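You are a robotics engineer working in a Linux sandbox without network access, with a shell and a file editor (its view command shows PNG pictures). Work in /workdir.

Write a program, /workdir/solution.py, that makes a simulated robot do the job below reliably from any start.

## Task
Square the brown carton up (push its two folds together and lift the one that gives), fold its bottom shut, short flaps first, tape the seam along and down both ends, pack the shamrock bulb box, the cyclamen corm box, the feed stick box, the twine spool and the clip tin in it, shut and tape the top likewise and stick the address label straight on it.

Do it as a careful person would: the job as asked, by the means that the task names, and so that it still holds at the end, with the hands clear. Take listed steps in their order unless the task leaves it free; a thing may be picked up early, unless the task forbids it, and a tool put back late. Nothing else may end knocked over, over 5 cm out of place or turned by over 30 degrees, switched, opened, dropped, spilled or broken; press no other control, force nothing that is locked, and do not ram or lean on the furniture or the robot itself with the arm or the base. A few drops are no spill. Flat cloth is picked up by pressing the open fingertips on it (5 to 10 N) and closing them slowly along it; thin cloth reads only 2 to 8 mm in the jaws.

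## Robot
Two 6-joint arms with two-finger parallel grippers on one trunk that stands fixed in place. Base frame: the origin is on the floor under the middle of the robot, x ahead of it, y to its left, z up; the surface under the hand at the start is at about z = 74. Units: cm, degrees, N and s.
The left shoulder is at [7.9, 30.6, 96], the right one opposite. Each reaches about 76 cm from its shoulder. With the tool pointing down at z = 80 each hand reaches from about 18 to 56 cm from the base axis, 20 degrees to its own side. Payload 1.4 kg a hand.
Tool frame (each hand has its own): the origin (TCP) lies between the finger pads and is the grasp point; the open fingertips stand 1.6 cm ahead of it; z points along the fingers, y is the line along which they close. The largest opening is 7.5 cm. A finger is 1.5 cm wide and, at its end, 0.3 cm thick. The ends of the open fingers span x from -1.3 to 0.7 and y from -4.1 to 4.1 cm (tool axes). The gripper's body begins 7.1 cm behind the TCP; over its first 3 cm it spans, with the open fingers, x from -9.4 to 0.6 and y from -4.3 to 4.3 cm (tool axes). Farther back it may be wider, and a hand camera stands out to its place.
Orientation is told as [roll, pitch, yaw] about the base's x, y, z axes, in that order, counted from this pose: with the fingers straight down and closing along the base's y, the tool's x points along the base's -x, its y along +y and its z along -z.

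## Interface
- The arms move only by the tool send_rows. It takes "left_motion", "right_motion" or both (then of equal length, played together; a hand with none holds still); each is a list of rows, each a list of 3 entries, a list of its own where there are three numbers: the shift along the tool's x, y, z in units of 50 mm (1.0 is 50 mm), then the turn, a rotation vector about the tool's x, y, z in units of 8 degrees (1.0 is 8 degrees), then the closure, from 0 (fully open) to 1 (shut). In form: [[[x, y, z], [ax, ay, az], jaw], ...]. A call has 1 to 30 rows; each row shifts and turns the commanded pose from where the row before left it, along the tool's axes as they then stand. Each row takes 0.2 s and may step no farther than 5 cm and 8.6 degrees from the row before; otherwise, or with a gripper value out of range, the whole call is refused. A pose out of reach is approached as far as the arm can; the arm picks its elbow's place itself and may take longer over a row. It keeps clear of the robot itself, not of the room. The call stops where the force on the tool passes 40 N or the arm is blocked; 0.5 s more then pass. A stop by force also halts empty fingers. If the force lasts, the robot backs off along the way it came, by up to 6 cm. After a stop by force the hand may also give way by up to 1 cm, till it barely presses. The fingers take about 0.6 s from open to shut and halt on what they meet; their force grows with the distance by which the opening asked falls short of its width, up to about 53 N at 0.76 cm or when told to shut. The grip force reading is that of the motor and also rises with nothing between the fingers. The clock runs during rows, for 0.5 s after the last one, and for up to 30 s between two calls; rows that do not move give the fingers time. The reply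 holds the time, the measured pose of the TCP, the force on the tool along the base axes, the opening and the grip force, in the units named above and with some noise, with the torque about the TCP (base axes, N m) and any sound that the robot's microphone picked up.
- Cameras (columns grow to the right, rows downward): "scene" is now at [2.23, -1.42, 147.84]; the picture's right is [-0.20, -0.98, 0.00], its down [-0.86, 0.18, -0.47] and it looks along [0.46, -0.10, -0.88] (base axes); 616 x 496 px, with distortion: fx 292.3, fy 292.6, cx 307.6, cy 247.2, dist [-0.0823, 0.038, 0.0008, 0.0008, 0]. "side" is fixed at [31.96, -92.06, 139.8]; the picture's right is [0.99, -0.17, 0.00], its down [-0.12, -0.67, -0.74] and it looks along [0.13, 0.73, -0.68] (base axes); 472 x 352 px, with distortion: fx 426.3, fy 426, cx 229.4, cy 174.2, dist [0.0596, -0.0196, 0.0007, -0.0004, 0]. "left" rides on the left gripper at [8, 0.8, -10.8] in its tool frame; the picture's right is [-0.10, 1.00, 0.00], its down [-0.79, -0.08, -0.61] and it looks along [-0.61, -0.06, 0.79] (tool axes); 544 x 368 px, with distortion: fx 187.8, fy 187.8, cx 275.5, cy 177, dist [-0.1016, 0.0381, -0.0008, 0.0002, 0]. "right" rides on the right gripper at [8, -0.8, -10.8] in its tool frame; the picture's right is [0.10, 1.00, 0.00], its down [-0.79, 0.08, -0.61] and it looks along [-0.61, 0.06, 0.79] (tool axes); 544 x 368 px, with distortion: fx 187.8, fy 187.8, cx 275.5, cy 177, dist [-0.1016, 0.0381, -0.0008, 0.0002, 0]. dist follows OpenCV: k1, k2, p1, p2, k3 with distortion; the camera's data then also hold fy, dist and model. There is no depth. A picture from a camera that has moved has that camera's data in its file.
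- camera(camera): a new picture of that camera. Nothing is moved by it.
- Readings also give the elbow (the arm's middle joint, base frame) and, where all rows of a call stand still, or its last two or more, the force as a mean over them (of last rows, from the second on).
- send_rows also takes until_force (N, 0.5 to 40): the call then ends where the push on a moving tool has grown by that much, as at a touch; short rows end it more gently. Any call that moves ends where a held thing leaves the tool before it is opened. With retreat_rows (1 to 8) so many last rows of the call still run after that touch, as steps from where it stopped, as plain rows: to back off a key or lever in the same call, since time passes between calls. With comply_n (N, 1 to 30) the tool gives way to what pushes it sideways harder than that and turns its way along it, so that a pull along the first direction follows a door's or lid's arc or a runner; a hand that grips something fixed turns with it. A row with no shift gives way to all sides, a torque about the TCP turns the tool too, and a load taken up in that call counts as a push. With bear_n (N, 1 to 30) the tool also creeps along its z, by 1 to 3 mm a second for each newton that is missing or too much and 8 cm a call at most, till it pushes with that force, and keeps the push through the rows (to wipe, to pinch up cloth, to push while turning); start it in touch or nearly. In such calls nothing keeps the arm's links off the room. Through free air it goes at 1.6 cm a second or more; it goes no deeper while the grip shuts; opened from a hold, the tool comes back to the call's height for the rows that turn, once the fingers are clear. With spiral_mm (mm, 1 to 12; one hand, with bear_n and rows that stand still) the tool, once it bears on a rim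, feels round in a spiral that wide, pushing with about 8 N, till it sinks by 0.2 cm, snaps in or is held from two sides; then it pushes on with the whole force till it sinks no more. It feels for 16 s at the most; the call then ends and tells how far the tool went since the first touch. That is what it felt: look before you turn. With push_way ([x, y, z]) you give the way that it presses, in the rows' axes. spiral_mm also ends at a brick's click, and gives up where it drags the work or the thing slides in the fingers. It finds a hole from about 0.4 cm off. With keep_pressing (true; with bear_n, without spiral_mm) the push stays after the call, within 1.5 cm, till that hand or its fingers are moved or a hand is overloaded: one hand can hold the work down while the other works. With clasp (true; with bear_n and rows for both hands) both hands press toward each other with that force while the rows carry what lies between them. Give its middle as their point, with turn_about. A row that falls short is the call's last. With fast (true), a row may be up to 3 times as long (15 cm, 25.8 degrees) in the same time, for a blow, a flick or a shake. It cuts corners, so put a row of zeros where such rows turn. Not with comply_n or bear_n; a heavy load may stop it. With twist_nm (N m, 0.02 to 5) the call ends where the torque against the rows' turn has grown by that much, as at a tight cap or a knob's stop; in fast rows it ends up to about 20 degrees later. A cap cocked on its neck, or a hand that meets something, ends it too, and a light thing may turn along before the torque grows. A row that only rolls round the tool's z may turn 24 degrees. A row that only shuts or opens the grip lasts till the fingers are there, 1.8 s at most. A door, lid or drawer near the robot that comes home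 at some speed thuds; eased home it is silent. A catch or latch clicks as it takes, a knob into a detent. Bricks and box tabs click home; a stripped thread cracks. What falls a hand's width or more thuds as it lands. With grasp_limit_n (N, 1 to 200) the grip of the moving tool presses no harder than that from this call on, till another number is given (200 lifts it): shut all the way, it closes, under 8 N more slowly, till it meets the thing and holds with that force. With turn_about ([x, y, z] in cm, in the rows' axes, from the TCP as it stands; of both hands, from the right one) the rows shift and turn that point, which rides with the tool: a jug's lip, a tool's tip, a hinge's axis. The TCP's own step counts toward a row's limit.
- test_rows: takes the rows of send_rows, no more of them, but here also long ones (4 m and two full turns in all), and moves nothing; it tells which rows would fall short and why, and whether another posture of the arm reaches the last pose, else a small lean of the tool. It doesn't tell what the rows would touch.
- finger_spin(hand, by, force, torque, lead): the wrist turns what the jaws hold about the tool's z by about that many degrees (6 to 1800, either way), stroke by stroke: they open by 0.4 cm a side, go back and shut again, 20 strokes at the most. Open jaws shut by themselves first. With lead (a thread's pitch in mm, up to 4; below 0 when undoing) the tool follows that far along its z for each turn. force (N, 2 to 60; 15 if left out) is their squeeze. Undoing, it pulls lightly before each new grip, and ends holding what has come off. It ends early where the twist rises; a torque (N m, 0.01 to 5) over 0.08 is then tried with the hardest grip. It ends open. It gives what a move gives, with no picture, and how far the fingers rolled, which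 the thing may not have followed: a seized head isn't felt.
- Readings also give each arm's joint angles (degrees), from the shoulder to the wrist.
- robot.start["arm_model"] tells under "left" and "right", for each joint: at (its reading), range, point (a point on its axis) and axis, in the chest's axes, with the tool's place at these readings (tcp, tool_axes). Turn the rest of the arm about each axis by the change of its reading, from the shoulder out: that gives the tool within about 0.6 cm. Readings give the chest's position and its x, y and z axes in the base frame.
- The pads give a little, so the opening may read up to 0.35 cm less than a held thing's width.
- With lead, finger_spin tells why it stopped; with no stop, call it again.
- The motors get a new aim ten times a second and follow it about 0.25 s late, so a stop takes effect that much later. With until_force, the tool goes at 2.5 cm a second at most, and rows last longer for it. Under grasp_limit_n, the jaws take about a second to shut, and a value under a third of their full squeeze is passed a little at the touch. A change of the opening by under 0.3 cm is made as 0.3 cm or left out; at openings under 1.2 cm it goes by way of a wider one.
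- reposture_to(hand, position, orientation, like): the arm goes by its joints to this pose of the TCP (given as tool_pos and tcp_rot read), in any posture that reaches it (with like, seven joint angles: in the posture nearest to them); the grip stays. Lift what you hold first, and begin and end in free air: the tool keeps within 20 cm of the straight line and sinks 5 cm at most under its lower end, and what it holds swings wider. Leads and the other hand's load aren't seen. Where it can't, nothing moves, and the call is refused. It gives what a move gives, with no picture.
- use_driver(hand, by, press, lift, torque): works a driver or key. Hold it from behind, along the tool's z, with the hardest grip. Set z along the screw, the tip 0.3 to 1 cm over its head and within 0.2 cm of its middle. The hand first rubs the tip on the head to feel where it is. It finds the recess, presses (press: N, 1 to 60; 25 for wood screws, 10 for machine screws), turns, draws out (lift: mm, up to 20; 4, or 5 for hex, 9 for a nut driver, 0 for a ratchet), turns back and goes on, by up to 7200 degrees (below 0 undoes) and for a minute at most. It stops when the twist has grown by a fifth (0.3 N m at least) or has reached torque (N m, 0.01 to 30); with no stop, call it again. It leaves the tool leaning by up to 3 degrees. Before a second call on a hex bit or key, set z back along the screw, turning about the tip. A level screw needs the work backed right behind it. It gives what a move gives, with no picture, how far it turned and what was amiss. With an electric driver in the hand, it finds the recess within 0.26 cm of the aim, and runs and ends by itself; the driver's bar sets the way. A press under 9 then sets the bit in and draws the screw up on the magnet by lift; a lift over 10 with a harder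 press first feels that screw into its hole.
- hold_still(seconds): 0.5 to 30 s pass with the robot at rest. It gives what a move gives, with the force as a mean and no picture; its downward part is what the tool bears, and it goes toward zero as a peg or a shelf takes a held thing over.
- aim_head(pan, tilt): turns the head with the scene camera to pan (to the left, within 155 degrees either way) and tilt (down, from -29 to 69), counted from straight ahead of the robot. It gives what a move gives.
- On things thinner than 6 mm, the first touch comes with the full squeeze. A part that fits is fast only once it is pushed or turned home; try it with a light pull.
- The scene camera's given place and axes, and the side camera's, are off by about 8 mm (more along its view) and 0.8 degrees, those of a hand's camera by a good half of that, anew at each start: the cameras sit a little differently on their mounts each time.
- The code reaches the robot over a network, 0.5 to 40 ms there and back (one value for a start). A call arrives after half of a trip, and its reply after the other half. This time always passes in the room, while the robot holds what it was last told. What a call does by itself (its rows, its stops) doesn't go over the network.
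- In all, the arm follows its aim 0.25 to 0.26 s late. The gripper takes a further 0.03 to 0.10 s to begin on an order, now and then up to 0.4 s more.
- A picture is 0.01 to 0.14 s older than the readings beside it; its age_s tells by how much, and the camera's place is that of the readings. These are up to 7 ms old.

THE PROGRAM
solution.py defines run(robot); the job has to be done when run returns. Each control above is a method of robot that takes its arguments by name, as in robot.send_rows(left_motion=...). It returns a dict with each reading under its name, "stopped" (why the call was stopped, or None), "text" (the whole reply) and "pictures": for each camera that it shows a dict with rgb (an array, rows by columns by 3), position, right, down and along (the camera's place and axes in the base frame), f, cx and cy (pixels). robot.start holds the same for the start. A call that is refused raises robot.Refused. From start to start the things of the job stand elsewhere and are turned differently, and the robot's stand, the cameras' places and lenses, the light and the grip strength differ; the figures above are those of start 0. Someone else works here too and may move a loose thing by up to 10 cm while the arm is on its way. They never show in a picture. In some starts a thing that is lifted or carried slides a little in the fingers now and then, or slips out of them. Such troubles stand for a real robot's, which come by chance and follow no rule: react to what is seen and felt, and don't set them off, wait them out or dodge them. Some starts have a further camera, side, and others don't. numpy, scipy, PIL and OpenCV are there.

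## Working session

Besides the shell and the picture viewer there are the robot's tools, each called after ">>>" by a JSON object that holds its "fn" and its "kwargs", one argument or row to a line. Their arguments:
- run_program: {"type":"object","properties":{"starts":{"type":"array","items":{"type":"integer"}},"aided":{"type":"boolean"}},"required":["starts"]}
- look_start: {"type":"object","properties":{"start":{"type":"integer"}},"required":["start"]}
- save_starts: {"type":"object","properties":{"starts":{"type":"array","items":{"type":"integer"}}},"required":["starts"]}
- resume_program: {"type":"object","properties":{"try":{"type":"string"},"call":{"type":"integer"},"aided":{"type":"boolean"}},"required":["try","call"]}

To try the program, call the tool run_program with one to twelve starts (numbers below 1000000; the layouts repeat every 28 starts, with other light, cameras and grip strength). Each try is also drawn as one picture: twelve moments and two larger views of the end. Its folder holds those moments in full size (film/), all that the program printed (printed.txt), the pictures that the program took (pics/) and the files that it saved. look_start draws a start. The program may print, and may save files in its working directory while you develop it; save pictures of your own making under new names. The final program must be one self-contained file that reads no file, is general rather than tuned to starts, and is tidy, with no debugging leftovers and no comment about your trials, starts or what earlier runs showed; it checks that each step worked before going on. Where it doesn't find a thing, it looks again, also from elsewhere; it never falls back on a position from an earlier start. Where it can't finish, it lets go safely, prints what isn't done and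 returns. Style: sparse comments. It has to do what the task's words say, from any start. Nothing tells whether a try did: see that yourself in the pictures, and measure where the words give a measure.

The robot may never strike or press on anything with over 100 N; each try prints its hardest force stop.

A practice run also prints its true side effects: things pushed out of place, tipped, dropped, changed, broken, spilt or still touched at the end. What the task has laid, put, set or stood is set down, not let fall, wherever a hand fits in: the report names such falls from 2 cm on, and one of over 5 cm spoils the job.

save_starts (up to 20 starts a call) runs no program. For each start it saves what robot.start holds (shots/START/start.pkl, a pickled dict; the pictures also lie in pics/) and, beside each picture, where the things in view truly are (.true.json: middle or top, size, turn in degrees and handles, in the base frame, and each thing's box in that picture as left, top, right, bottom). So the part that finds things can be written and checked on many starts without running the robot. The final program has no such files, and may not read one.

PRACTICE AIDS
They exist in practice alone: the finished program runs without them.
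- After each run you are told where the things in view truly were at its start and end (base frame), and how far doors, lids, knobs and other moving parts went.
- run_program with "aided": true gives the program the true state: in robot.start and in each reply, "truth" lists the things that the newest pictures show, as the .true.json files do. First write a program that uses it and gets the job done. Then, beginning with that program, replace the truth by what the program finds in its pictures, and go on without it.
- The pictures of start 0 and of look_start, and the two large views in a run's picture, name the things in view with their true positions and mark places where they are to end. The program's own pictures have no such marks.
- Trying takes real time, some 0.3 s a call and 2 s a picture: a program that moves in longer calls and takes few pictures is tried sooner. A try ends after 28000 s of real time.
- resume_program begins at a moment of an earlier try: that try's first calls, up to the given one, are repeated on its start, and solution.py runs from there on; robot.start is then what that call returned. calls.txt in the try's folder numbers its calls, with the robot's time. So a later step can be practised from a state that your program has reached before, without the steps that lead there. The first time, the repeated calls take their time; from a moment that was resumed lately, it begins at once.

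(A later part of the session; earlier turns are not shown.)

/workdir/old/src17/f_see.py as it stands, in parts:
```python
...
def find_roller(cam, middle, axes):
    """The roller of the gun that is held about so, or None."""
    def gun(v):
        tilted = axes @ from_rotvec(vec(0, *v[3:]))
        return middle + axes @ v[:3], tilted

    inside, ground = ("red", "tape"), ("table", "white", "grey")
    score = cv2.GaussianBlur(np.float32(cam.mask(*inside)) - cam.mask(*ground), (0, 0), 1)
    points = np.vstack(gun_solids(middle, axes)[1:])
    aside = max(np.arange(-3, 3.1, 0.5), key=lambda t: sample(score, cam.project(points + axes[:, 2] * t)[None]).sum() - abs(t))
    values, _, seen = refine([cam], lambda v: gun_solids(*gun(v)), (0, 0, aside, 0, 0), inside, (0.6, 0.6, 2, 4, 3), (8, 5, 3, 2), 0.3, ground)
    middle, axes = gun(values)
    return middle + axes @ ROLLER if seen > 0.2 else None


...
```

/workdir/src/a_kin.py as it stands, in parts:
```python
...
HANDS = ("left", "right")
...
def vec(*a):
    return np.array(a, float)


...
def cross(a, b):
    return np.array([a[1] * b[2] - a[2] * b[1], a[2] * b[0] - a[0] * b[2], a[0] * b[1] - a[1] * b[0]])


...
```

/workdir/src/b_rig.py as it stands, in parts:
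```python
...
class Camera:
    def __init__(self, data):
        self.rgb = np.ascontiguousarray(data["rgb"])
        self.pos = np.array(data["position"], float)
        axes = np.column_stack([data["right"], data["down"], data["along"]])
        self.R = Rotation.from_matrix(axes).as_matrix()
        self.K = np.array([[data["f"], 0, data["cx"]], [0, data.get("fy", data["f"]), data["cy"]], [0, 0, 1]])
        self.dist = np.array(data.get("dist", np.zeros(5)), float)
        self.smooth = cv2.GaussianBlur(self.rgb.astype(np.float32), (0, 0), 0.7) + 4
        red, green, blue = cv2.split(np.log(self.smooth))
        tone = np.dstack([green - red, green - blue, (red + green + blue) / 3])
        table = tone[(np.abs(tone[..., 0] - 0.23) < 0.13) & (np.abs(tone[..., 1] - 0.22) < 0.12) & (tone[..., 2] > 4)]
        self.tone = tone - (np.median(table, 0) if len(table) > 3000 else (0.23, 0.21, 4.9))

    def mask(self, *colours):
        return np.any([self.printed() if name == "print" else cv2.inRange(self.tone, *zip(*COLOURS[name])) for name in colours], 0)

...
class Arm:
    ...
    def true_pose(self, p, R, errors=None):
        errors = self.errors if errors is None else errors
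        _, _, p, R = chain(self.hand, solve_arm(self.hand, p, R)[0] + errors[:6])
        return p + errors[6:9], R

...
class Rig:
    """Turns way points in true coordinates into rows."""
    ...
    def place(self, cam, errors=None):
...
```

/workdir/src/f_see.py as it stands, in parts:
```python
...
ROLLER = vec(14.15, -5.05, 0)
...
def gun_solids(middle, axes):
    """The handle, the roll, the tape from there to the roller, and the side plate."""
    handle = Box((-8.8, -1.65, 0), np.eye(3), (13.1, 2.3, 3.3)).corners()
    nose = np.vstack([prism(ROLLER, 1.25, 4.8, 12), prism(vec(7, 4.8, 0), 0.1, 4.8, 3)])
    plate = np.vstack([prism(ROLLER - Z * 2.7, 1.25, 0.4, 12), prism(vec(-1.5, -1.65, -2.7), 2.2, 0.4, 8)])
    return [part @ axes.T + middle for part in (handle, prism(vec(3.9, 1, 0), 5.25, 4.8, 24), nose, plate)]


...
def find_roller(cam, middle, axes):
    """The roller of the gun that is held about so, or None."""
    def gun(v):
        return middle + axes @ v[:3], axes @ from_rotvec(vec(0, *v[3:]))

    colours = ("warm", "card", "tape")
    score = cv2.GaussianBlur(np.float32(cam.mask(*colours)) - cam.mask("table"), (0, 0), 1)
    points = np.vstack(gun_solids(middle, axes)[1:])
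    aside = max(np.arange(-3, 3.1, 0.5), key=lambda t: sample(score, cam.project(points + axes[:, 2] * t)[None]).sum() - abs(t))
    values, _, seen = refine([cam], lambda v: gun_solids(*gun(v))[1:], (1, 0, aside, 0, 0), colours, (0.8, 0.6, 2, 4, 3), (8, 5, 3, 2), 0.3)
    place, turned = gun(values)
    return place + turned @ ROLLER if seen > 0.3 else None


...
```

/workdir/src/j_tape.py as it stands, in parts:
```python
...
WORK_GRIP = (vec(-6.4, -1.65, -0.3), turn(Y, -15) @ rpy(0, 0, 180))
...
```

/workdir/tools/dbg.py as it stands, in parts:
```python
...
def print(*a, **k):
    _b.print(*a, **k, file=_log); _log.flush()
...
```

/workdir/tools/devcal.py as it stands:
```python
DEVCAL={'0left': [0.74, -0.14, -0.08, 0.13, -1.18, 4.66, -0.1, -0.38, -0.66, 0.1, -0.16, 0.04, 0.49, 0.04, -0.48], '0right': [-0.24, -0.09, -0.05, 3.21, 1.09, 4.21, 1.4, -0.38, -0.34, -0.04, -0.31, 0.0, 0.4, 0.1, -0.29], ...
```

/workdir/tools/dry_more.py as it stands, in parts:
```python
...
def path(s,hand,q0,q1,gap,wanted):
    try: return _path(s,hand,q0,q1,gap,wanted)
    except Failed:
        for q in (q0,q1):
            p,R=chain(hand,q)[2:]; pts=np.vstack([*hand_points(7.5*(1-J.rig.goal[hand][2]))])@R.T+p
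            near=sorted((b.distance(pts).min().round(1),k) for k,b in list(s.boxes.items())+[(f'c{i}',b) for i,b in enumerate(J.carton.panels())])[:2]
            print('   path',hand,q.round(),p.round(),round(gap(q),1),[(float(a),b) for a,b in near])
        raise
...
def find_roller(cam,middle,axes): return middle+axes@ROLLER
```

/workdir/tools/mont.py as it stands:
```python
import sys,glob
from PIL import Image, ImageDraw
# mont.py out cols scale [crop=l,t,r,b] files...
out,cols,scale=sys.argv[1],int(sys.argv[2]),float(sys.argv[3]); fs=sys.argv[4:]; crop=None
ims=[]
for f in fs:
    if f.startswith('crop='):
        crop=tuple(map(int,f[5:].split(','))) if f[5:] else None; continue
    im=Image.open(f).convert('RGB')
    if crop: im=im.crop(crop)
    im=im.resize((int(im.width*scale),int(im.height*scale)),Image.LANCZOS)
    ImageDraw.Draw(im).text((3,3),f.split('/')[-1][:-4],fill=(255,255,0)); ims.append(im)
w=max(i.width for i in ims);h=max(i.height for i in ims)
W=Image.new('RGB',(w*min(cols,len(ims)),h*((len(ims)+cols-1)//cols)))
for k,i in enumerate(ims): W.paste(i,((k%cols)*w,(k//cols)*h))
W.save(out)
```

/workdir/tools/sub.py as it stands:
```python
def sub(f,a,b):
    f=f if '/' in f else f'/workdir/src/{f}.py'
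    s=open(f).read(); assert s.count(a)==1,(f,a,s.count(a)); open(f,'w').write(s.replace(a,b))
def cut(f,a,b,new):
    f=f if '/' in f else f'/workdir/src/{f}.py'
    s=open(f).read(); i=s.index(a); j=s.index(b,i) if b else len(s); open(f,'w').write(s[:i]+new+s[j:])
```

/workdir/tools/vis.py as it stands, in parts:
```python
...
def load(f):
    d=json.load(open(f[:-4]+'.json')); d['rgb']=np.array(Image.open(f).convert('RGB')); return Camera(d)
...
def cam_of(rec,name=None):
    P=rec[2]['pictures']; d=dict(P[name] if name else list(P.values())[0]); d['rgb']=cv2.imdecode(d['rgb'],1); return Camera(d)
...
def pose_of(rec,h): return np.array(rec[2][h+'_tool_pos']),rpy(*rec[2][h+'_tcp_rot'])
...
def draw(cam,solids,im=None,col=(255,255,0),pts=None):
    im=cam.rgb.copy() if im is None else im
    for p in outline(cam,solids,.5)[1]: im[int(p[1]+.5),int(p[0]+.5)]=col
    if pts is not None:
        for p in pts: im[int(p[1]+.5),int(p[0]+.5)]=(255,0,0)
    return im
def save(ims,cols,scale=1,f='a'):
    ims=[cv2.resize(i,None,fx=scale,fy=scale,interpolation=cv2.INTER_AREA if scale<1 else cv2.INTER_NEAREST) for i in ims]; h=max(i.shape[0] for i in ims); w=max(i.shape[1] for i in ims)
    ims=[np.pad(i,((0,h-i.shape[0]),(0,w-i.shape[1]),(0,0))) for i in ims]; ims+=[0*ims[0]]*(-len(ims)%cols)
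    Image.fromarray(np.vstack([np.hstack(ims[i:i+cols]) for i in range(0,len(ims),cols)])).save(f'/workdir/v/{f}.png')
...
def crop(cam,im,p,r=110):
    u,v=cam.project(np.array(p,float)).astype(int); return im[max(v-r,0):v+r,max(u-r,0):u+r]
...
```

```bash
cd /workdir; cat > /tmp/t7.py <<'E'
exec(open('/workdir/tools/vis.py').read())
def old(t):
    m=(abs(t[...,0]-.23)<.13)&(abs(t[...,1]-.22)<.12)&(t[...,2]>4)
    return np.median(t[m],0) if m.sum()>3000 else np.full(3,np.nan)
def new(t):
    table=vec(.23,.21,4.9); t=t[::2,::2]
    for wide in ((.14,.26,1.0),(.11,.12,1.0),(.1,.1,1.0)):
        like=t[(np.abs(t-table)<wide).all(-1)]
        if len(like)>700: table=np.median(like,0)
    return table
for d in sorted(glob.glob('runs/108_*')+glob.glob('runs/104_*')):
    out=[]
    for cam in ('scene','left','right'):
        rows=[]
        for f in sorted(glob.glob(d+f'/pics/*{cam}.png'))[::5 if cam=='scene' else 1]:
            rgb=np.array(Image.open(f).convert('RGB')); sm=cv2.GaussianBlur(rgb.astype(np.float32),(0,0),.7)+4
            r,g,b=cv2.split(np.log(sm)); t=np.dstack([g-r,g-b,(r+g+b)/3])
            rows.append([*new(t),*(new(t)-old(t))])
        rows=np.array(rows); out.append(f"{cam[0]} {rows[:,0].min():.2f}-{rows[:,0].max():.2f} {rows[:,1].min():.2f}-{rows[:,1].max():.2f} {rows[:,2].min():.1f}-{rows[:,2].max():.1f} d{np.nanmax(abs(rows[:,3:]),0).round(2)}")
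    print(d[5:].ljust(12),' | '.join(out))
E
python3 /tmp/t7.py
```

```text
104_start0   s 0.27-0.29 0.17-0.22 4.6-4.9 d[0.   0.   0.02] | l 0.20-0.22 0.19-0.26 4.8-5.0 d[0.   0.   0.02] | r 0.18-0.22 0.17-0.27 4.6-5.0 d[0.   0.01 0.05]
104_start11  s 0.21-0.22 0.22-0.28 4.5-4.8 d[0.   0.01 0.05] | l 0.24-0.27 0.19-0.26 4.7-4.9 d[0.   0.01 0.01] | r 0.20-0.24 0.16-0.24 4.6-5.1 d[0.   0.02 0.13]
104_start13  s 0.22-0.24 0.22-0.27 4.6-4.9 d[0.   0.01 0.02] | l 0.22-0.25 0.20-0.26 4.8-4.9 d[0.   0.   0.01] | r 0.17-0.21 0.18-0.27 4.6-5.2 d[0.   0.01 0.1 ]
104_start17  s 0.20-0.21 0.20-0.26 4.6-5.0 d[0.   0.   0.02] | l 0.16-0.19 0.20-0.27 4.8-5.2 d[0.   0.   0.01] | r 0.20-0.24 0.15-0.26 4.5-5.0 d[0.   0.   0.05]
104_start2   s 0.24-0.25 0.20-0.25 4.7-5.1 d[0.   0.01 0.02] | l 0.20-0.23 0.17-0.27 4.8-5.1 d[0.   0.   0.01] | r 0.20-0.24 0.19-0.29 4.6-5.1 d[0.   0.01 0.08]
104_start20  s 0.23-0.24 0.20-0.24 4.7-4.9 d[0. 0. 0.] | l 0.22-0.25 0.17-0.24 4.6-5.0 d[0.   0.   0.01] | r 0.19-0.21 0.22-0.27 4.6-4.9 d[0.   0.   0.03]
104_start22  s 0.25-0.26 0.17-0.23 4.6-4.9 d[0.   0.   0.02] | l 0.22-0.24 0.19-0.27 4.6-4.8 d[0.   0.01 0.02] | r 0.22-0.26 0.14-0.26 4.5-5.1 d[0.   0.01 0.05]
104_start3   s 0.23-0.25 0.20-0.25 4.7-4.9 d[0.   0.   0.02] | l 0.24-0.28 0.19-0.25 4.7-5.0 d[0.   0.03 0.03] | r 0.20-0.25 0.17-0.27 4.7-5.2 d[0.   0.01 0.06]
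104_start6   s 0.21-0.22 0.22-0.26 4.6-4.8 d[0.   0.   0.01] | l 0.23-0.26 0.18-0.25 4.7-4.9 d[0.   0.   0.01] | r 0.20-0.22 0.21-0.28 4.4-4.9 d[0.   0.01 0.08]
104_start7   s 0.21-0.23 0.19-0.24 4.7-5.0 d[0.   0.01 0.01] | l 0.24-0.26 0.18-0.23 4.9-5.1 d[0.   0.   0.01] | r 0.21-0.25 0.16-0.26 4.6-5.2 d[0.   0.01 0.09]
104_start8   s 0.22-0.23 0.19-0.24 4.9-5.2 d[0.   0.   0.01] | l 0.20-0.23 0.17-0.23 4.8-5.0 d[0.   0.01 0.01] | r 0.21-0.26 0.15-0.24 4.4-5.0 d[0.   0.01 0.06]
104_start9   s 0.24-0.25 0.20-0.25 4.6-4.9 d[0. 0. 0.] | l 0.21-0.24 0.19-0.26 5.0-5.1 d[0.   0.   0.01] | r 0.21-0.24 0.17-0.26 4.5-5.0 d[0.   0.   0.02]
108_start1   s 0.22-0.23 0.22-0.26 4.6-4.9 d[0.   0.   0.01] | l 0.23-0.26 0.14-0.25 4.8-5.0 d[0.01 0.01 0.04] | r 0.21-0.23 0.17-0.28 4.4-4.9 d[0.   0.01 0.04]
108_start10  s 0.24-0.25 0.21-0.25 4.4-4.7 d[0.   0.   0.02] | l 0.27-0.29 0.17-0.23 4.7-5.0 d[0.   0.   0.02] | r 0.18-0.22 0.18-0.27 4.5-5.0 d[0.01 0.01 0.05]
108_start12  s 0.14-0.16 0.25-0.32 4.7-5.0 d[0.   0.03 0.15] | l 0.19-0.21 0.18-0.25 4.8-5.1 d[0.   0.01 0.05] | r 0.16-0.21 0.19-0.30 4.7-5.2 d[0.01 0.01 0.17]
108_start14  s 0.21-0.22 0.20-0.24 4.8-5.0 d[0.   0.   0.01] | l 0.18-0.21 0.15-0.27 4.8-5.0 d[0.   0.01 0.04] | r 0.17-0.21 0.18-0.27 4.4-5.0 d[0.   0.01 0.05]
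108_start15  s 0.22-0.23 0.21-0.26 4.6-5.0 d[0.   0.01 0.02] | l 0.22-0.26 0.12-0.26 4.8-5.0 d[0.01 0.06 0.18] | r 0.23-0.27 0.13-0.24 4.6-5.1 d[0.   0.02 0.07]
108_start16  s 0.27-0.29 0.17-0.21 4.6-5.0 d[0.   0.   0.01] | l 0.23-0.26 0.18-0.25 4.7-5.0 d[0. 0. 0.] | r 0.17-0.21 0.16-0.28 4.3-4.9 d[0.   0.01 0.04]
108_start18  s 0.19-0.20 0.22-0.27 4.8-5.1 d[0.   0.   0.01] | l 0.22-0.26 0.18-0.25 4.9-5.2 d[0.   0.   0.03] | r 0.19-0.24 0.19-0.28 4.5-5.1 d[0.   0.01 0.06]
108_start19  s 0.23-0.24 0.21-0.25 4.7-4.9 d[0.   0.02 0.03] | l 0.22-0.25 0.04-0.09 4.8-5.1 d[0.03 0.08 0.38] | r 0.22-0.25 0.20-0.27 4.4-5.0 d[0.   0.   0.05]
108_start21  s 0.24-0.25 0.18-0.24 4.7-5.0 d[0.   0.01 0.02] | l 0.20-0.23 0.18-0.26 4.8-5.1 d[0.   0.   0.02] | r 0.19-0.23 0.17-0.26 4.7-5.2 d[0.   0.02 0.08]
108_start23  s 0.27-0.29 0.18-0.22 4.8-5.0 d[0.   0.   0.01] | l 0.20-0.24 0.22-0.26 4.7-5.0 d[0. 0. 0.] | r 0.22-0.26 0.15-0.24 4.5-5.0 d[0.   0.01 0.04]
108_start4   s 0.25-0.26 0.20-0.24 4.7-5.0 d[0.   0.   0.02] | l 0.21-0.23 0.15-0.24 4.9-5.1 d[0.   0.   0.02] | r 0.15-0.19 0.19-0.29 4.5-5.1 d[0.   0.01 0.02]
108_start5   s 0.27-0.28 0.18-0.22 4.7-4.9 d[0.   0.   0.02] | l 0.24-0.26 0.20-0.25 4.8-5.0 d[0.   0.   0.01] | r 0.21-0.23 0.26-0.28 4.3-4.8 d[0.   0.01 0.02]
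```

```bash
cd /workdir; ls shots | wc -l; cat > /tmp/t8.py <<'E'
exec(open('/workdir/tools/vis.py').read())
def new(t):
    table=vec(.23,.21,4.9)
    for wide in ((.14,.26,1.0),(.11,.12,1.0),(.1,.1,1.0)):
        like=t[(np.abs(t-table)<wide).all(-1)]
        if len(like)>700: table=np.median(like,0)
    return table
rows=[];names=[]
for f in sorted(glob.glob('shots/*/pics/*.png')):
    rgb=np.array(Image.open(f).convert('RGB')); sm=cv2.GaussianBlur(rgb.astype(np.float32),(0,0),.7)+4
    r,g,b=cv2.split(np.log(sm)); t=np.dstack([g-r,g-b,(r+g+b)/3])
    rows.append(new(t)); names.append(f)
rows=np.array(rows); print(len(rows)); print(np.percentile(rows,[0,1,5,50,95,99,100],axis=0).round(2))
for k in range(3):
    for i in list(np.argsort(rows[:,k])[:3])+list(np.argsort(rows[:,k])[-3:]): print(k,names[i],rows[i].round(2))
E
python3 /tmp/t8.py
```

```text
28
112
[[0.15 0.07 4.6 ]
 [0.17 0.17 4.62]
 [0.19 0.19 4.67]
 [0.23 0.23 4.87]
 [0.27 0.27 5.  ]
 [0.28 0.28 5.12]
 [0.31 0.28 5.12]]
0 shots/12/pics/000_scene.png [0.15 0.26 4.9 ]
0 shots/4/pics/000_right.png [0.17 0.27 4.92]
0 shots/17/pics/000_left.png [0.18 0.26 5.01]
0 shots/5/pics/000_scene.png [0.28 0.22 4.68]
0 shots/23/pics/000_scene.png [0.28 0.19 4.88]
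0 shots/25/pics/000_right.png [0.31 0.22 4.78]
1 shots/19/pics/000_left.png [0.24 0.07 5.  ]
1 shots/0/pics/000_scene.png [0.27 0.17 4.89]
1 shots/22/pics/000_scene.png [0.25 0.18 4.89]
1 shots/6/pics/000_right.png [0.22 0.28 4.75]
1 shots/2/pics/000_right.png [0.22 0.28 4.89]
1 shots/12/pics/000_right.png [0.18 0.28 4.9 ]
2 shots/13/pics/000_side.png [0.23 0.24 4.6 ]
2 shots/26/pics/000_right.png [0.25 0.24 4.62]
2 shots/8/pics/000_side.png [0.19 0.23 4.63]
2 shots/9/pics/000_left.png [0.22 0.24 5.11]
2 shots/26/pics/000_left.png [0.23 0.23 5.12]
2 shots/4/pics/000_left.png [0.23 0.23 5.12]
```

>>> {"fn": "save_starts", "kwargs": {
  "starts": [100,101,102,103,104,105,106,107,108,109,110,111,112,113,114,115,116,117,118,119]
}}

```text
shots/100: start.pkl, pics/000_scene.true.json, pics/000_right.true.json, pics/000_left.true.json, pics/000_side.true.json
shots/101: start.pkl, pics/000_scene.true.json, pics/000_right.true.json, pics/000_left.true.json, pics/000_side.true.json
shots/102: start.pkl, pics/000_scene.true.json, pics/000_right.true.json, pics/000_left.true.json, pics/000_side.true.json
shots/103: start.pkl, pics/000_scene.true.json, pics/000_right.true.json, pics/000_left.true.json, pics/000_side.true.json
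shots/104: start.pkl, pics/000_scene.true.json, pics/000_right.true.json, pics/000_left.true.json, pics/000_side.true.json
shots/105: start.pkl, pics/000_scene.true.json, pics/000_right.true.json, pics/000_left.true.json, pics/000_side.true.json
shots/106: start.pkl, pics/000_scene.true.json, pics/000_right.true.json, pics/000_left.true.json, pics/000_side.true.json
shots/107: start.pkl, pics/000_scene.true.json, pics/000_right.true.json, pics/000_left.true.json, pics/000_side.true.json
shots/108: start.pkl, pics/000_scene.true.json, pics/000_right.true.json, pics/000_left.true.json, pics/000_side.true.json
shots/109: start.pkl, pics/000_scene.true.json, pics/000_right.true.json, pics/000_left.true.json, pics/000_side.true.json
shots/110: start.pkl, pics/000_scene.true.json, pics/000_right.true.json, pics/000_left.true.json, pics/000_side.true.json
shots/111: start.pkl, pics/000_scene.true.json, pics/000_right.true.json, pics/000_left.true.json, pics/000_side.true.json
shots/112: start.pkl, pics/000_scene.true.json, pics/000_right.true.json, pics/000_left.true.json, pics/000_side.true.json
shots/113: start.pkl, pics/000_scene.true.json, pics/000_right.true.json, pics/000_left.true.json, pics/000_side.true.json
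shots/114: start.pkl, pics/000_scene.true.json, pics/000_right.true.json, pics/000_left.true.json, pics/000_side.true.json
shots/115: start.pkl, pics/000_scene.true.json, pics/000_right.true.json, pics/000_left.true.json, pics/000_side.true.json
shots/116: start.pkl, pics/000_scene.true.json, pics/000_right.true.json, pics/000_left.true.json, pics/000_side.true.json
shots/117: start.pkl, pics/000_scene.true.json, pics/000_right.true.json, pics/000_left.true.json, pics/000_side.true.json
shots/118: start.pkl, pics/000_scene.true.json, pics/000_right.true.json, pics/000_left.true.json, pics/000_side.true.json
shots/119: start.pkl, pics/000_scene.true.json, pics/000_right.true.json, pics/000_left.true.json, pics/000_side.true.json
```

>>> {"fn": "save_starts", "kwargs": {
  "starts": [120,121,122,123,124,125,126,127,128,129,130,131,132,133,134,135,136,137,138,139]
}}

```text
shots/120: start.pkl, pics/000_scene.true.json, pics/000_right.true.json, pics/000_left.true.json, pics/000_side.true.json
shots/121: start.pkl, pics/000_scene.true.json, pics/000_right.true.json, pics/000_left.true.json, pics/000_side.true.json
shots/122: start.pkl, pics/000_scene.true.json, pics/000_right.true.json, pics/000_left.true.json, pics/000_side.true.json
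shots/123: start.pkl, pics/000_scene.true.json, pics/000_right.true.json, pics/000_left.true.json, pics/000_side.true.json
shots/124: start.pkl, pics/000_scene.true.json, pics/000_right.true.json, pics/000_left.true.json, pics/000_side.true.json
shots/125: start.pkl, pics/000_scene.true.json, pics/000_right.true.json, pics/000_left.true.json, pics/000_side.true.json
shots/126: start.pkl, pics/000_scene.true.json, pics/000_right.true.json, pics/000_left.true.json, pics/000_side.true.json
shots/127: start.pkl, pics/000_scene.true.json, pics/000_right.true.json, pics/000_left.true.json, pics/000_side.true.json
shots/128: start.pkl, pics/000_scene.true.json, pics/000_right.true.json, pics/000_left.true.json, pics/000_side.true.json
shots/129: start.pkl, pics/000_scene.true.json, pics/000_right.true.json, pics/000_left.true.json, pics/000_side.true.json
shots/130: start.pkl, pics/000_scene.true.json, pics/000_right.true.json, pics/000_left.true.json, pics/000_side.true.json
shots/131: start.pkl, pics/000_scene.true.json, pics/000_right.true.json, pics/000_left.true.json, pics/000_side.true.json
shots/132: start.pkl, pics/000_scene.true.json, pics/000_right.true.json, pics/000_left.true.json, pics/000_side.true.json
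shots/133: start.pkl, pics/000_scene.true.json, pics/000_right.true.json, pics/000_left.true.json, pics/000_side.true.json
shots/134: start.pkl, pics/000_scene.true.json, pics/000_right.true.json, pics/000_left.true.json, pics/000_side.true.json
shots/135: start.pkl, pics/000_scene.true.json, pics/000_right.true.json, pics/000_left.true.json, pics/000_side.true.json
shots/136: start.pkl, pics/000_scene.true.json, pics/000_right.true.json, pics/000_left.true.json, pics/000_side.true.json
shots/137: start.pkl, pics/000_scene.true.json, pics/000_right.true.json, pics/000_left.true.json, pics/000_side.true.json
shots/138: start.pkl, pics/000_scene.true.json, pics/000_right.true.json, pics/000_left.true.json, pics/000_side.true.json
shots/139: start.pkl, pics/000_scene.true.json, pics/000_right.true.json, pics/000_left.true.json, pics/000_side.true.json
```

```bash
cd /workdir; python3 /tmp/t8.py; python3 tools/mont.py v/a.png 8 0.3 $(for s in $(seq 100 139); do echo shots/$s/pics/000_scene.png; done)
```

```text
272
[[0.15 0.07 4.54]
 [0.16 0.17 4.59]
 [0.19 0.19 4.66]
 [0.23 0.23 4.86]
 [0.26 0.27 5.01]
 [0.29 0.28 5.12]
 [0.33 0.29 5.19]]
0 shots/12/pics/000_scene.png [0.15 0.26 4.9 ]
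0 shots/117/pics/000_side.png [0.15 0.28 4.77]
0 shots/121/pics/000_side.png [0.16 0.25 4.82]
0 shots/110/pics/000_left.png [0.3  0.17 4.83]
0 shots/25/pics/000_right.png [0.31 0.22 4.78]
0 shots/123/pics/000_right.png [0.33 0.21 4.94]
1 shots/19/pics/000_left.png [0.24 0.07 5.  ]
1 shots/110/pics/000_scene.png [0.27 0.17 4.92]
1 shots/110/pics/000_left.png [0.3  0.17 4.83]
1 shots/12/pics/000_right.png [0.18 0.28 4.9 ]
1 shots/117/pics/000_side.png [0.15 0.28 4.77]
1 shots/135/pics/000_right.png [0.21 0.29 4.74]
2 shots/105/pics/000_side.png [0.25 0.21 4.54]
2 shots/120/pics/000_side.png [0.23 0.22 4.58]
2 shots/137/pics/000_side.png [0.27 0.2  4.59]
2 shots/4/pics/000_left.png [0.23 0.23 5.12]
2 shots/129/pics/000_scene.png [0.21 0.21 5.18]
2 shots/109/pics/000_left.png [0.24 0.24 5.19]
```

View /workdir/v/a.png

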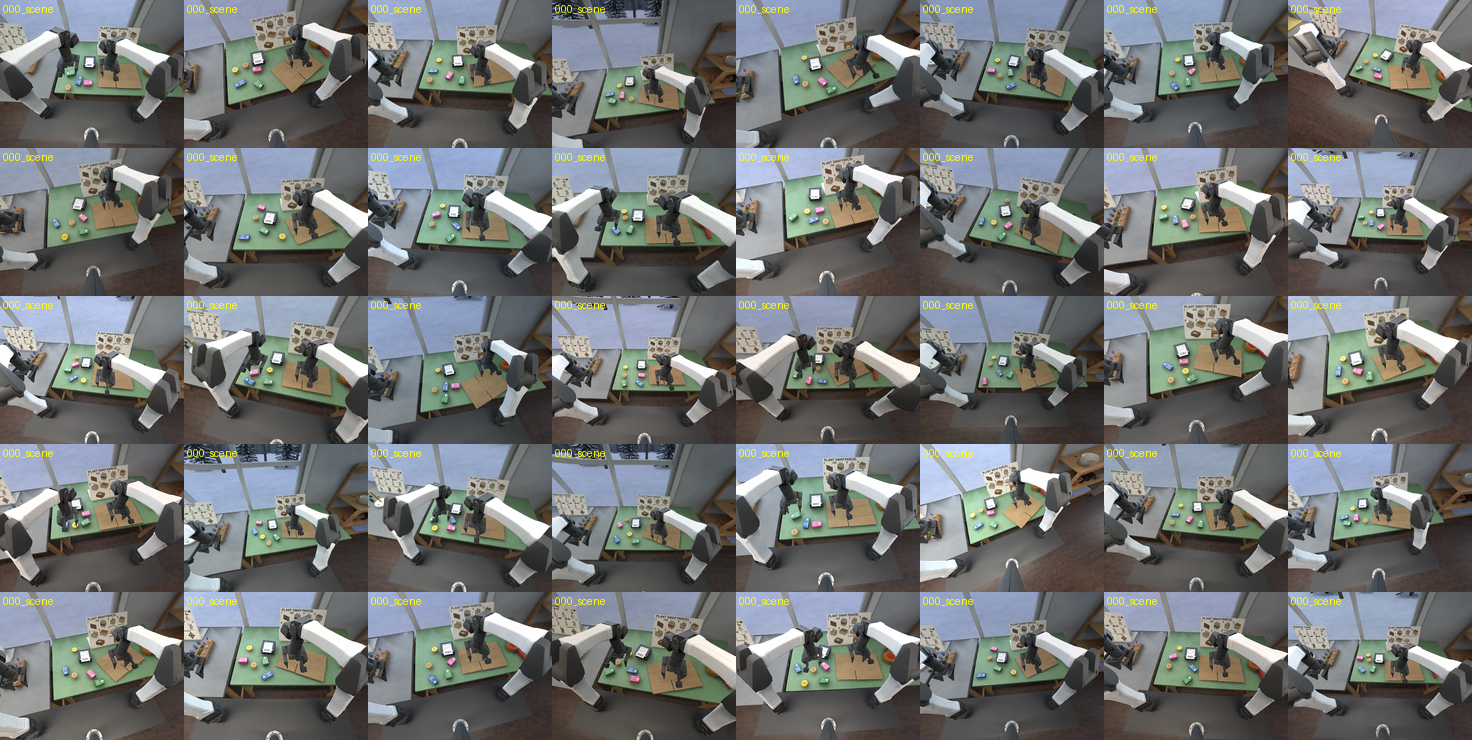

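```bash
cd /workdir; cat > /tmp/t9.py <<'E'
import json,glob,numpy as np,pickle
def info(s):
    j=json.load(open(f'shots/{s}/pics/000_scene.json')); t=json.load(open(f'shots/{s}/pics/000_side.true.json')) if glob.glob(f'shots/{s}/pics/000_side.true.json') else []
    d=pickle.load(open(f'shots/{s}/start.pkl','rb'))
    t=t if isinstance(t,list) else t.get('things',t)
    c=[x for x in t if 'carton' in x['name']]
    return j,c,d
for s in (0,112,1,113,19,103,131,13,125):
    j,c,d=info(s); print(s,np.round(j['position'],1),round(j['f']),j.get('dist'),d['pictures']['scene']['rgb'].shape,d['pictures']['left']['rgb'].shape,round(d['pictures']['left']['f']),c[0].get('centre') if c else None,d['left_tool_pos'],d['chest position'])
for grp in (range(28),range(100,140)):
    R=np.array([[*info(s)[0]['position'],info(s)[0]['f'],info(s)[2]['pictures']['left']['f'],info(s)[2]['pictures']['right']['f'],*info(s)[2]['left_tool_pos'],*info(s)[2]['right_tool_pos']] for s in grp]); print(R.min(0).round(1),R.max(0).round(1),sep='\n')
E
python3 /tmp/t9.py
```

```text
0 [  2.2  -1.4 147.8] 292 [-0.0823, 0.038, 0.0008, 0.0008, 0] (496, 616, 3) (368, 544, 3) 188 [42.2, -27.3, 74.2] [29.85, 39.73, 95.66] [0.01, -0.01, 96.0]
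112 [  1.8  -1.6 147.5] 311 [-0.0823, 0.038, 0.0008, 0.0008, 0] (496, 616, 3) (368, 544, 3) 188 [42.2, -27.3, 74.2] [29.91, 39.77, 95.68] [-0.0, -0.01, 96.0]
1 [  2.8   1.5 148.4] 331 [-0.0823, 0.038, 0.0008, 0.0008, 0] (496, 616, 3) (368, 544, 3) 188 None [32.63, 21.92, 95.87] [-0.01, -0.01, 95.99]
113 [  2.6   1.5 148.2] 294 [-0.0823, 0.038, 0.0008, 0.0008, 0] (496, 616, 3) (368, 544, 3) 188 None [23.9, 48.97, 100.32] [-0.01, 0.01, 96.0]
19 [  2.8  -0.3 148.3] 269 [-0.0823, 0.038, 0.0008, 0.0008, 0] (496, 616, 3) (368, 544, 3) 188 None [25.38, 46.86, 101.5] [-0.01, 0.01, 95.99]
103 [  4.2  -1.1 150.2] 268 [-0.0823, 0.038, 0.0008, 0.0008, 0] (496, 616, 3) (368, 544, 3) 188 None [25.53, 46.85, 97.99] [0.02, -0.0, 95.99]
131 [  2.6  -1.2 148.1] 265 [-0.0823, 0.038, 0.0008, 0.0008, 0] (496, 616, 3) (368, 544, 3) 188 None [25.39, 47.24, 95.74] [0.01, -0.01, 95.99]
13 [  2.8  -1.8 148.5] 319 [-0.0823, 0.038, 0.0008, 0.0008, 0] (496, 616, 3) (368, 544, 3) 188 None [29.34, 41.27, 95.98] [0.0, 0.01, 96.0]
125 [  4.   -1.4 149.9] 251 [-0.0823, 0.038, 0.0008, 0.0008, 0] (496, 616, 3) (368, 544, 3) 188 [54.6, -28.4, 74.2] [29.51, 41.51, 95.91] [0.02, 0.01, 95.99]
[  1.6  -1.8 147.2 241.4 187.8 187.8  23.    8.1  95.5  25.5 -27.2  95.8]
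[  3.9   2.3 149.5 331.2 187.8 187.8  37.6  56.8 101.5  35.4  -5.5 102.1]
[  1.6  -2.6 147.5 245.1 187.8 187.8  23.2   8.2  95.6  25.1 -30.2  95.6]
[  4.2   2.  150.2 332.1 187.8 187.8  37.2  57.1 101.4  36.6  -4.1 101.7]
```

```bash
cd /workdir; cat > /tmp/e1.py <<'E'
import sys; sys.path.insert(0,'tools')
from sub import *
cut('b_rig','        table = tone[(np.abs','    def mask(self','''        table = np.float32((0.23, 0.21, 4.9))
        for wide in ((0.14, 0.26, 1), (0.11, 0.12, 1), (0.1, 0.1, 1)):
            like = tone[(np.abs(tone - table) < wide).all(-1)]
            table = np.median(like, 0) if len(like) > 3000 else table
        self.tone = tone - table

''')
sub('f_see','''    colours = ("warm", "card", "tape")
    score = cv2.GaussianBlur(np.float32(cam.mask(*colours)) - cam.mask("table"), (0, 0), 1)''','''    colours, ground = ("warm", "card", "tape"), ("table", "white", "grey")
    score = cv2.GaussianBlur(np.float32(cam.mask(*colours)) - cam.mask(*ground), (0, 0), 1)''')
sub('f_see','(8, 5, 3, 2), 0.3)\n    place, turned','(8, 5, 3, 2), 0.3, ground)\n    place, turned')
E
python3 /tmp/e1.py; grep -n "SEE roller" runs/108_*/printed.txt | cut -c1-170; ls /tmp/*roll* tools exp 2>/dev/null | head -80; cat tools/vis.py
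```

```text
exp:
e1.py
e10.py
e11.py
e12.py
e13.py
e14.py
e15.py
e16.py
e17.py
e18.py
e19.py
e2.py
e20.py
e21.py
e22.py
e23.py
e24.py
e25.py
e26.py
e27.py
e28.py
e29.py
e3.py
e30.py
e31.py
e32.py
e33.py
e4.py
e5.py
e6.py
e7.py
e8.py
e9.py
e9b.py
hover.py
job.py
peek.py
pre1.py
probe.py
x1.py
x2.py

tools:
at.py
ax.py
cal.py
clasp.py
dbg.py
devcal.py
drawlay.py
dry.py
dry2.py
dry_more.py
dryall.sh
grip.py
guns.txt
gunsearch.py
heard.py
inhand.py
last.sh
layouts.py
lg.sh
ls_starts.py
meet.py
mk.sh
mont.py
off.py
offline.sh
reach.py
rollfit.py
sc.sh
seg.sh
snd.py
sub.py
sum.sh
tables.pkl
tables.py
tr.sh
trace.py
import json,sys,glob,pickle
import numpy as np, cv2
from PIL import Image, ImageDraw
for _f in sorted(glob.glob('/workdir/src/*.py')): exec(open(_f).read())
np.set_printoptions(precision=2,suppress=True,linewidth=200)
def load(f):
    d=json.load(open(f[:-4]+'.json')); d['rgb']=np.array(Image.open(f).convert('RGB')); return Camera(d)
def tri(obs):
    A=np.zeros((3,3));b=np.zeros(3)
    for c,px in obs:
        d=unit(c.rays(np.array(px,float))); M=np.eye(3)-np.outer(d,d); A+=M;b+=M@c.pos
    p=np.linalg.solve(A,b)
    return p,[np.round(c.project(p)-px,1) for c,px in obs]
def ortho(c,o,ex,ey,w,h,res=0.1):
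    u,v=np.meshgrid(np.arange(0,w,res),np.arange(0,h,res))
    px=c.project(o+u[...,None]*ex+v[...,None]*ey).astype(np.float32)
    return cv2.remap(c.rgb,px[...,0],px[...,1],cv2.INTER_CUBIC)
def records(run):
    out=[]
    with open(sorted(glob.glob(f'/workdir/runs/{run}*'))[0]+'/rec.pkl','rb') as f:
        while True:
            try: out.append(pickle.load(f))
            except EOFError: break
    return out
def cam_of(rec,name=None):
    P=rec[2]['pictures']; d=dict(P[name] if name else list(P.values())[0]); d['rgb']=cv2.imdecode(d['rgb'],1); return Camera(d)
def thing(rec,name):
    for t in rec[2].get('truth',[]):
        if t['name']==name: return t
def pose_of(rec,h): return np.array(rec[2][h+'_tool_pos']),rpy(*rec[2][h+'_tcp_rot'])
def replay(run):
    """rig + cameras of a recorded run (no calibration applied)"""
    rs=records(run)
    class FR: start=dict(rs[0][2])
    rig=Rig(FR()); cams=[]
    for i,r in enumerate(rs[1:],1):
        if r[0]=='camera':
            name=r[1]['camera']; c=cam_of(r); c.name,c.given,c.truth,c.n=name,(c.pos,c.R),{t['name']:t for t in r[2].get('truth',[])},i
            if name in HANDS: c.reading,c.opening=rig.reading(name),rig.opening(name)
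            cams.append(c)
        elif 'left_tool_pos' in r[2]: rig.last=r[2]
    return rig,cams
def draw(cam,solids,im=None,col=(255,255,0),pts=None):
    im=cam.rgb.copy() if im is None else im
    for p in outline(cam,solids,.5)[1]: im[int(p[1]+.5),int(p[0]+.5)]=col
    if pts is not None:
        for p in pts: im[int(p[1]+.5),int(p[0]+.5)]=(255,0,0)
    return im
def save(ims,cols,scale=1,f='a'):
    ims=[cv2.resize(i,None,fx=scale,fy=scale,interpolation=cv2.INTER_AREA if scale<1 else cv2.INTER_NEAREST) for i in ims]; h=max(i.shape[0] for i in ims); w=max(i.shape[1] for i in ims)
    ims=[np.pad(i,((0,h-i.shape[0]),(0,w-i.shape[1]),(0,0))) for i in ims]; ims+=[0*ims[0]]*(-len(ims)%cols)
    Image.fromarray(np.vstack([np.hstack(ims[i:i+cols]) for i in range(0,len(ims),cols)])).save(f'/workdir/v/{f}.png')
def calibrated(run):
    rig,cams=replay(run); sc=cams[0]; tb=find_table(sc); fl=find_flat(sc)
    use=[sc]+[c for c in cams if c.name=='left'][:6]+[c for c in cams if c.name=='right'][:6]
    tb,fl=calibrate(rig,[sc],tb,fl,(8,4,3))
    if len(use)>1: tb,fl=calibrate(rig,use,tb,fl,(30,20,10,5,3))
    for c in cams: rig.place(c)
    return rig,cams,tb,fl
sys.path.insert(0,'/workdir/tools'); from layouts import layout
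def true_flat(n):
    t=layout(n)['brown carton inside']; true=vec(*t['top'][:2],0)+heading(t['yaw']+90)*4.5; true[2]=t['yaw']; return true
def shot(n):
    class FR: start=pickle.load(open(f'/workdir/shots/{n}/start.pkl','rb'))
    rig=Rig(FR()); c=Camera(FR.start['pictures']['scene']); c.name,c.given='scene',(c.pos,c.R)
    tb=find_table(c); fl=true_flat(n); tb,fl=calibrate(rig,[c],tb,fl,(10,6,4,3)); return rig,c,tb,fl
def to_seen(n,fl,p):
    t=true_flat(n); return turn(Z,fl[2]-t[2])@(vec(*p)-vec(*t[:2],0))+vec(*fl[:2],0)
def fit_truth(truth,guess):
    obs=[];a=guess.shear;fl=guess.flaps.copy();W=('front','right','back','left')
    for t in truth.values():
        w=t['name'].split()
        if t['name']=='brown carton': obs.append((None,0,t['centre']))
        elif 'carton' in w and w[-1]=='wall':
            obs.append((None,W.index(w[2]),t['centre'])); a=180-t['now'] if w[2]=='back' else t['now']
        elif 'carton' in w and w[-1]=='flap':
            e=int(w[3]=='top'); fl[e,W.index(w[2])]=t['now']; obs.append((e,W.index(w[2]),t['pivot']))
    if len(obs)<3: return None
    def make(x): return Carton(guess.middle+x[:3],from_rotvec(x[3:6])@guess.axes,a,fl)
    def f(x):
        c=make(x); return np.r_[np.concatenate([(c.wall(i)[0] if e is None else c.flap(e,i)[0])-p for e,i,p in obs]),x*.002]
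    return make(least_squares(f,np.zeros(6)).x)
def state_of(run):
    f=sorted(glob.glob(f'/workdir/runs/{run}*/state*.pkl'),key=lambda f:int(f.split('state')[-1][:-4]))[-1]; return pickle.load(open(f,'rb'))
def placed(run):
    """cameras of a run with the run's own calibration"""
    rig,cams=replay(run); st=state_of(run); rig.head_error=st['rig']['head_error']
    for h in HANDS: rig.arms[h].errors=st['rig']['arms'][h]['errors']
    return rig,[rig.place(c) for c in cams]
def crop(cam,im,p,r=110):
    u,v=cam.project(np.array(p,float)).astype(int); return im[max(v-r,0):v+r,max(u-r,0):u+r]
def job_at(run,step):
    """the saved state at a step's start"""
    d=sorted(glob.glob(f'/workdir/runs/{run}*'))[0]; K={c.__name__:c for c in (Box,Carton,Item,Arm)}
    def live(o):
        if isinstance(o,dict) and '__kind' in o:
            x=object.__new__(K[o['__kind']]); x.__dict__.update({k:live(v) for k,v in o.items() if k!='__kind'}); return x
        if isinstance(o,dict): return {k:live(v) for k,v in o.items()}
        if type(o) in (list,tuple): return type(o)(live(v) for v in o)
        return o
    s=[x for x in (live(pickle.load(open(f,'rb'))) for f in glob.glob(d+'/state*.pkl')) if x['step']==step][0]
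    rs=records(run)
    class FR: start=dict(rs[0][2])
    J=Job(FR()); vars(J).update(s['job']); vars(J.rig).update(s['rig']); vars(J.room).update(s['room']); return J,rs
```

```bash
cd /workdir; ls -t /tmp/*.py | head -8; grep -c "SEE" runs/108_*/printed.txt; grep -n -i "roller" runs/108_start1/printed.txt | head; grep -l find_roller /tmp/*.py; cat tools/mk.sh
```

```text
/tmp/e1.py
/tmp/t9.py
/tmp/t8.py
/tmp/t7.py
/tmp/t6.py
/tmp/t5.py
/tmp/t4.py
/tmp/t3.py
runs/108_start1/printed.txt:0
runs/108_start10/printed.txt:0
runs/108_start12/printed.txt:0
runs/108_start14/printed.txt:0
runs/108_start15/printed.txt:0
runs/108_start16/printed.txt:0
runs/108_start18/printed.txt:0
runs/108_start19/printed.txt:0
runs/108_start21/printed.txt:0
runs/108_start23/printed.txt:0
runs/108_start4/printed.txt:0
runs/108_start5/printed.txt:0
/tmp/t2.py
/tmp/t3.py
#!/bin/bash
# usage: mk.sh experiment.py [run_dir call]  -> solution.py = src/* + dbg + experiment (+ replay)
cd /workdir
cat src/*.py tools/devcal.py tools/dbg.py $1 > solution.py
SRC=None; N=0
if [ -n "$2" ]; then SRC="'$(ls -d /workdir/runs/$2*)'"; N=$3; fi
cat >> solution.py <<X

_run = run
def run(robot):
    try: _run(Proxy(robot, $SRC, $N))
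    except Exception: print(_tb.format_exc())
X
python3 -m py_compile solution.py
```

```bash
cd /workdir; ls runs/108_start1; head -c 600 runs/108_start1/printed.txt; cat tools/tr.sh; cat /tmp/t3.py
```

```text
calls.txt
film
film.png
log.txt
pics
printed.txt
rec.pkl
solution.py
state0.pkl
state100.pkl
state113.pkl
state131.pkl
state206.pkl
state255.pkl
state393.pkl
state410.pkl
state47.pkl
state484.pkl
state497.pkl
#!/bin/bash
# tr.sh run : troubles of each start
cd /workdir; for d in $(ls -d runs/$1_start* | sort -t t -k3 -n); do echo "${d##*start}: $(awk '/^#[0-9]+ /{n=$1} /^=== STEP/{s=$3} /^Trouble|slipped|^=== (DONE|GAVE)|Error/{sub(/^Trouble in [^:]*: /,""); printf "[%s%s] %s ",s,n,substr($0,1,'${W:-70}')}' $d/log.txt)"; done
exec(open('/workdir/tools/vis.py').read())
J,rs0=job_at('104_start13',10)
rs=records('107_start13')
carton=J.carton.at(vec(38.8,-18.7),-52); ex,ey,top=carton.frame(); F=np.column_stack([ex,ey,Z])
tc=J.carton.at(vec(39.7,-18.4),-53); tex,tey,ttop=tc.frame(); TF=np.column_stack([tex,tey,Z])
def solids(middle, axes):
    nose = np.vstack([prism(ROLLER, 1.25, 4.8, 12), prism(vec(7, 4.8, 0), 0.1, 4.8, 3)])
    plate = np.vstack([prism(ROLLER-Z*2.7, 1.25, 0.4, 12), prism(vec(-1.5, -1.65, -2.7), 2.2, 0.4, 8)])
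    return [part @ axes.T + middle for part in (prism(vec(3.9, 1, 0), 5.25, 4.8, 24), nose, plate)]
def find_roller(cam, middle, axes):
    def gun(v):
        return middle + axes @ v[:3], axes @ from_rotvec(vec(0, *v[3:]))
    inside, ground = ("warm", "card", "tape"), ("table",)
    score = cv2.GaussianBlur(np.float32(cam.mask(*inside)) - cam.mask(*ground), (0, 0), 1)
    points = np.vstack(solids(middle, axes))
    aside = max(np.arange(-3, 3.1, 0.5), key=lambda t: sample(score, cam.project(points + axes[:, 2] * t)[None]).sum() - abs(t))
    values, dev, seen = refine([cam], lambda v: solids(*gun(v)), (1, 0, aside, 0, 0), inside, (0.6, 0.6, 2, 4, 3), (8, 5, 3, 2), 0.3, ground)
    print(aside,values,dev,seen)
    return gun(values)
ims=[]
for i in (4,6,8):
    cam=cam_of(rs[i]); cam.name,cam.given='scene',(cam.pos,cam.R); J.rig.place(cam)
    p,R=J.rig.arms['right'].true_pose(*pose_of(rs[i-1],'right')); axes=R@WORK_GRIP[1].T; middle=p-axes@WORK_GRIP[0]
    t=thing(rs[i],'red tape gun')
    m2,a2=find_roller(cam,middle,axes)
    print('model roller',(middle+axes@ROLLER-top)@F,'seen',(m2+a2@ROLLER-top)@F)
    c=vec(*t['centre']); h=vec(*t['handles'][0]); print(' true centre',(c-ttop)@TF,'model',(middle-top)@F,'seen',(m2-top)@F,'handle',(h-ttop)@TF, t['yaw'],t['tilt'])
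    im=draw(cam,solids(m2,a2)); ims.append(crop(cam,im,middle+axes[:,0]*6,45))
    ims.append(crop(cam,cam.rgb,middle+axes[:,0]*6,45))
save(ims[2:],4,5)
```

```bash
cd /workdir; cat > /tmp/r1.py <<'E'
exec(open('/workdir/tools/vis.py').read())
import re
ims=[]
for d in sorted(glob.glob('runs/108_*')):
    run=d[5:]; L=[l for l in open(d+'/log.txt') if 'SEE roller' in l]
    st=pickle.load(open(sorted(glob.glob(d+'/state*.pkl'),key=lambda f:int(f.split('state')[-1][:-4]))[-1],'rb'))
    rs=pickle_all=[]
    with open(d+'/rec.pkl','rb') as f:
        while True:
            try: rs.append(pickle.load(f))
            except EOFError: break
    class FR: start=dict(rs[0][2])
    rig=Rig(FR()); rig.head_error=st['rig']['head_error']
    for h in HANDS: rig.arms[h].errors=st['rig']['arms'][h]['errors']
    for l in L:
        i=int(l.split()[0][1:]); cam=cam_of(rs[i]); cam.name,cam.given='scene',(cam.pos,cam.R); rig.place(cam)
        p,R=rig.arms['right'].true_pose(*pose_of(rs[i-1],'right')); axes=R@WORK_GRIP[1].T; middle=p-axes@WORK_GRIP[0]
        r=find_roller(cam,middle,axes); m=middle+axes@ROLLER
        print(run[4:],i,l.split('SEE roller')[1].split('middle')[0].strip(),'NEW',None if r is None else ((r-m)@np.column_stack([cross(axes[:,2],Z),axes[:,2],Z])).round(1))
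        im=cam.rgb.copy()
        if r is not None: im=draw(cam,gun_solids(middle+r-m,axes)[1:])
        ims.append(crop(cam,im,m+axes[:,0]*-3,36))
save(ims,8,2.5)
E
python3 /tmp/r1.py
```

```text
start1 180 model [19.5 -0.  -1.3] seen [19.6  0.2 -2.3] NEW [-0.  -0.3 -0.8]
start1 458 model [19.4  0.  -1.1] seen [19.4  0.5 -2.3] NEW [-0.  -0.5 -1.2]
start10 246 model [19.6  0.1 -1. ] seen [19.6  0.3 -1.8] NEW [-0.4 -0.2 -1.1]
start10 462 model [19.6 -0.2 -0.5] seen [19.5  0.2 -1.4] NEW [-0.2 -0.4 -1.2]
start12 208 model [19.5  1.1 -1.1] seen None NEW [-0.  -0.4 -0.9]
start12 210 model [21.4  2.6  1. ] seen None NEW [-0.3 -0.4 -0.7]
start12 212 model [18.2  1.9  3.8] seen None NEW [-0.4 -0.3 -0.7]
start12 533 model [19.2 -0.  -1.2] seen None NEW [ 0.1  0.  -0.8]
start12 535 model [21.1  1.   2. ] seen None NEW [ 0.3 -0.1 -0.5]
start12 537 model [17.8 -0.2  3.5] seen None NEW [ 0.1  0.  -0.4]
start14 210 model [19.5 -0.1 -1.4] seen [19.6  0.2 -2.6] NEW [ 0.1 -0.2 -1. ]
start14 551 model [19.6 -0.4 -1.4] seen [19.8 -0.5 -2.4] NEW [-0.2  0.1 -0.9]
start15 203 model [19.3  0.1 -1.3] seen [19.3 -0.  -2.4] NEW [-0.   0.  -1.1]
start15 468 model [19.2 -0.2 -1.3] seen [19.   2.  -2.5] NEW [ 0.2 -2.2 -1.1]
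start16 221 model [19.2 -0.4 -1.4] seen [18.9 -0.6 -2.3] NEW [ 0.1  0.2 -1. ]
start16 460 model [18.8 -0.5 -1.3] seen [18.4 -0.2 -2.1] NEW [ 0.4 -0.4 -1. ]
start18 247 model [19.4 -0.2 -1.1] seen [19.4  0.1 -2.8] NEW [ 0.2 -0.2 -1.3]
start18 596 model [19.3 -0.1 -0.8] seen [19.2 -0.  -1.8] NEW [ 0.2 -0.1 -0.9]
start19 205 model [19.7 -0.2 -1.1] seen None NEW [ 0.2 -0.3 -1.2]
start19 207 model [21.1  1.5  2. ] seen None NEW [-0.3  0.2 -1.2]
start19 209 model [18.2  0.6  4.1] seen None NEW [-0.3  0.4 -1.2]
start21 251 model [19.3 -0.1 -1.2] seen [19.  -0.  -2.1] NEW [ 0.4  0.1 -0.6]
start21 488 model [19.2 -0.2 -1.1] seen [19.  -0.4 -2. ] NEW [ 0.1  0.2 -1.1]
start23 220 model [19.1 -0.2 -1.3] seen [19.   0.7 -2.1] NEW [ 0.2 -0.9 -0.7]
start4 205 model [19.3  0.1 -1.4] seen [19.2  0.8 -2.7] NEW [ 0.4 -0.6 -0.9]
start4 459 model [19.5 -0.3 -1.1] seen [19.6 -0.1 -2.2] NEW [-0.1 -0.1 -1. ]
```

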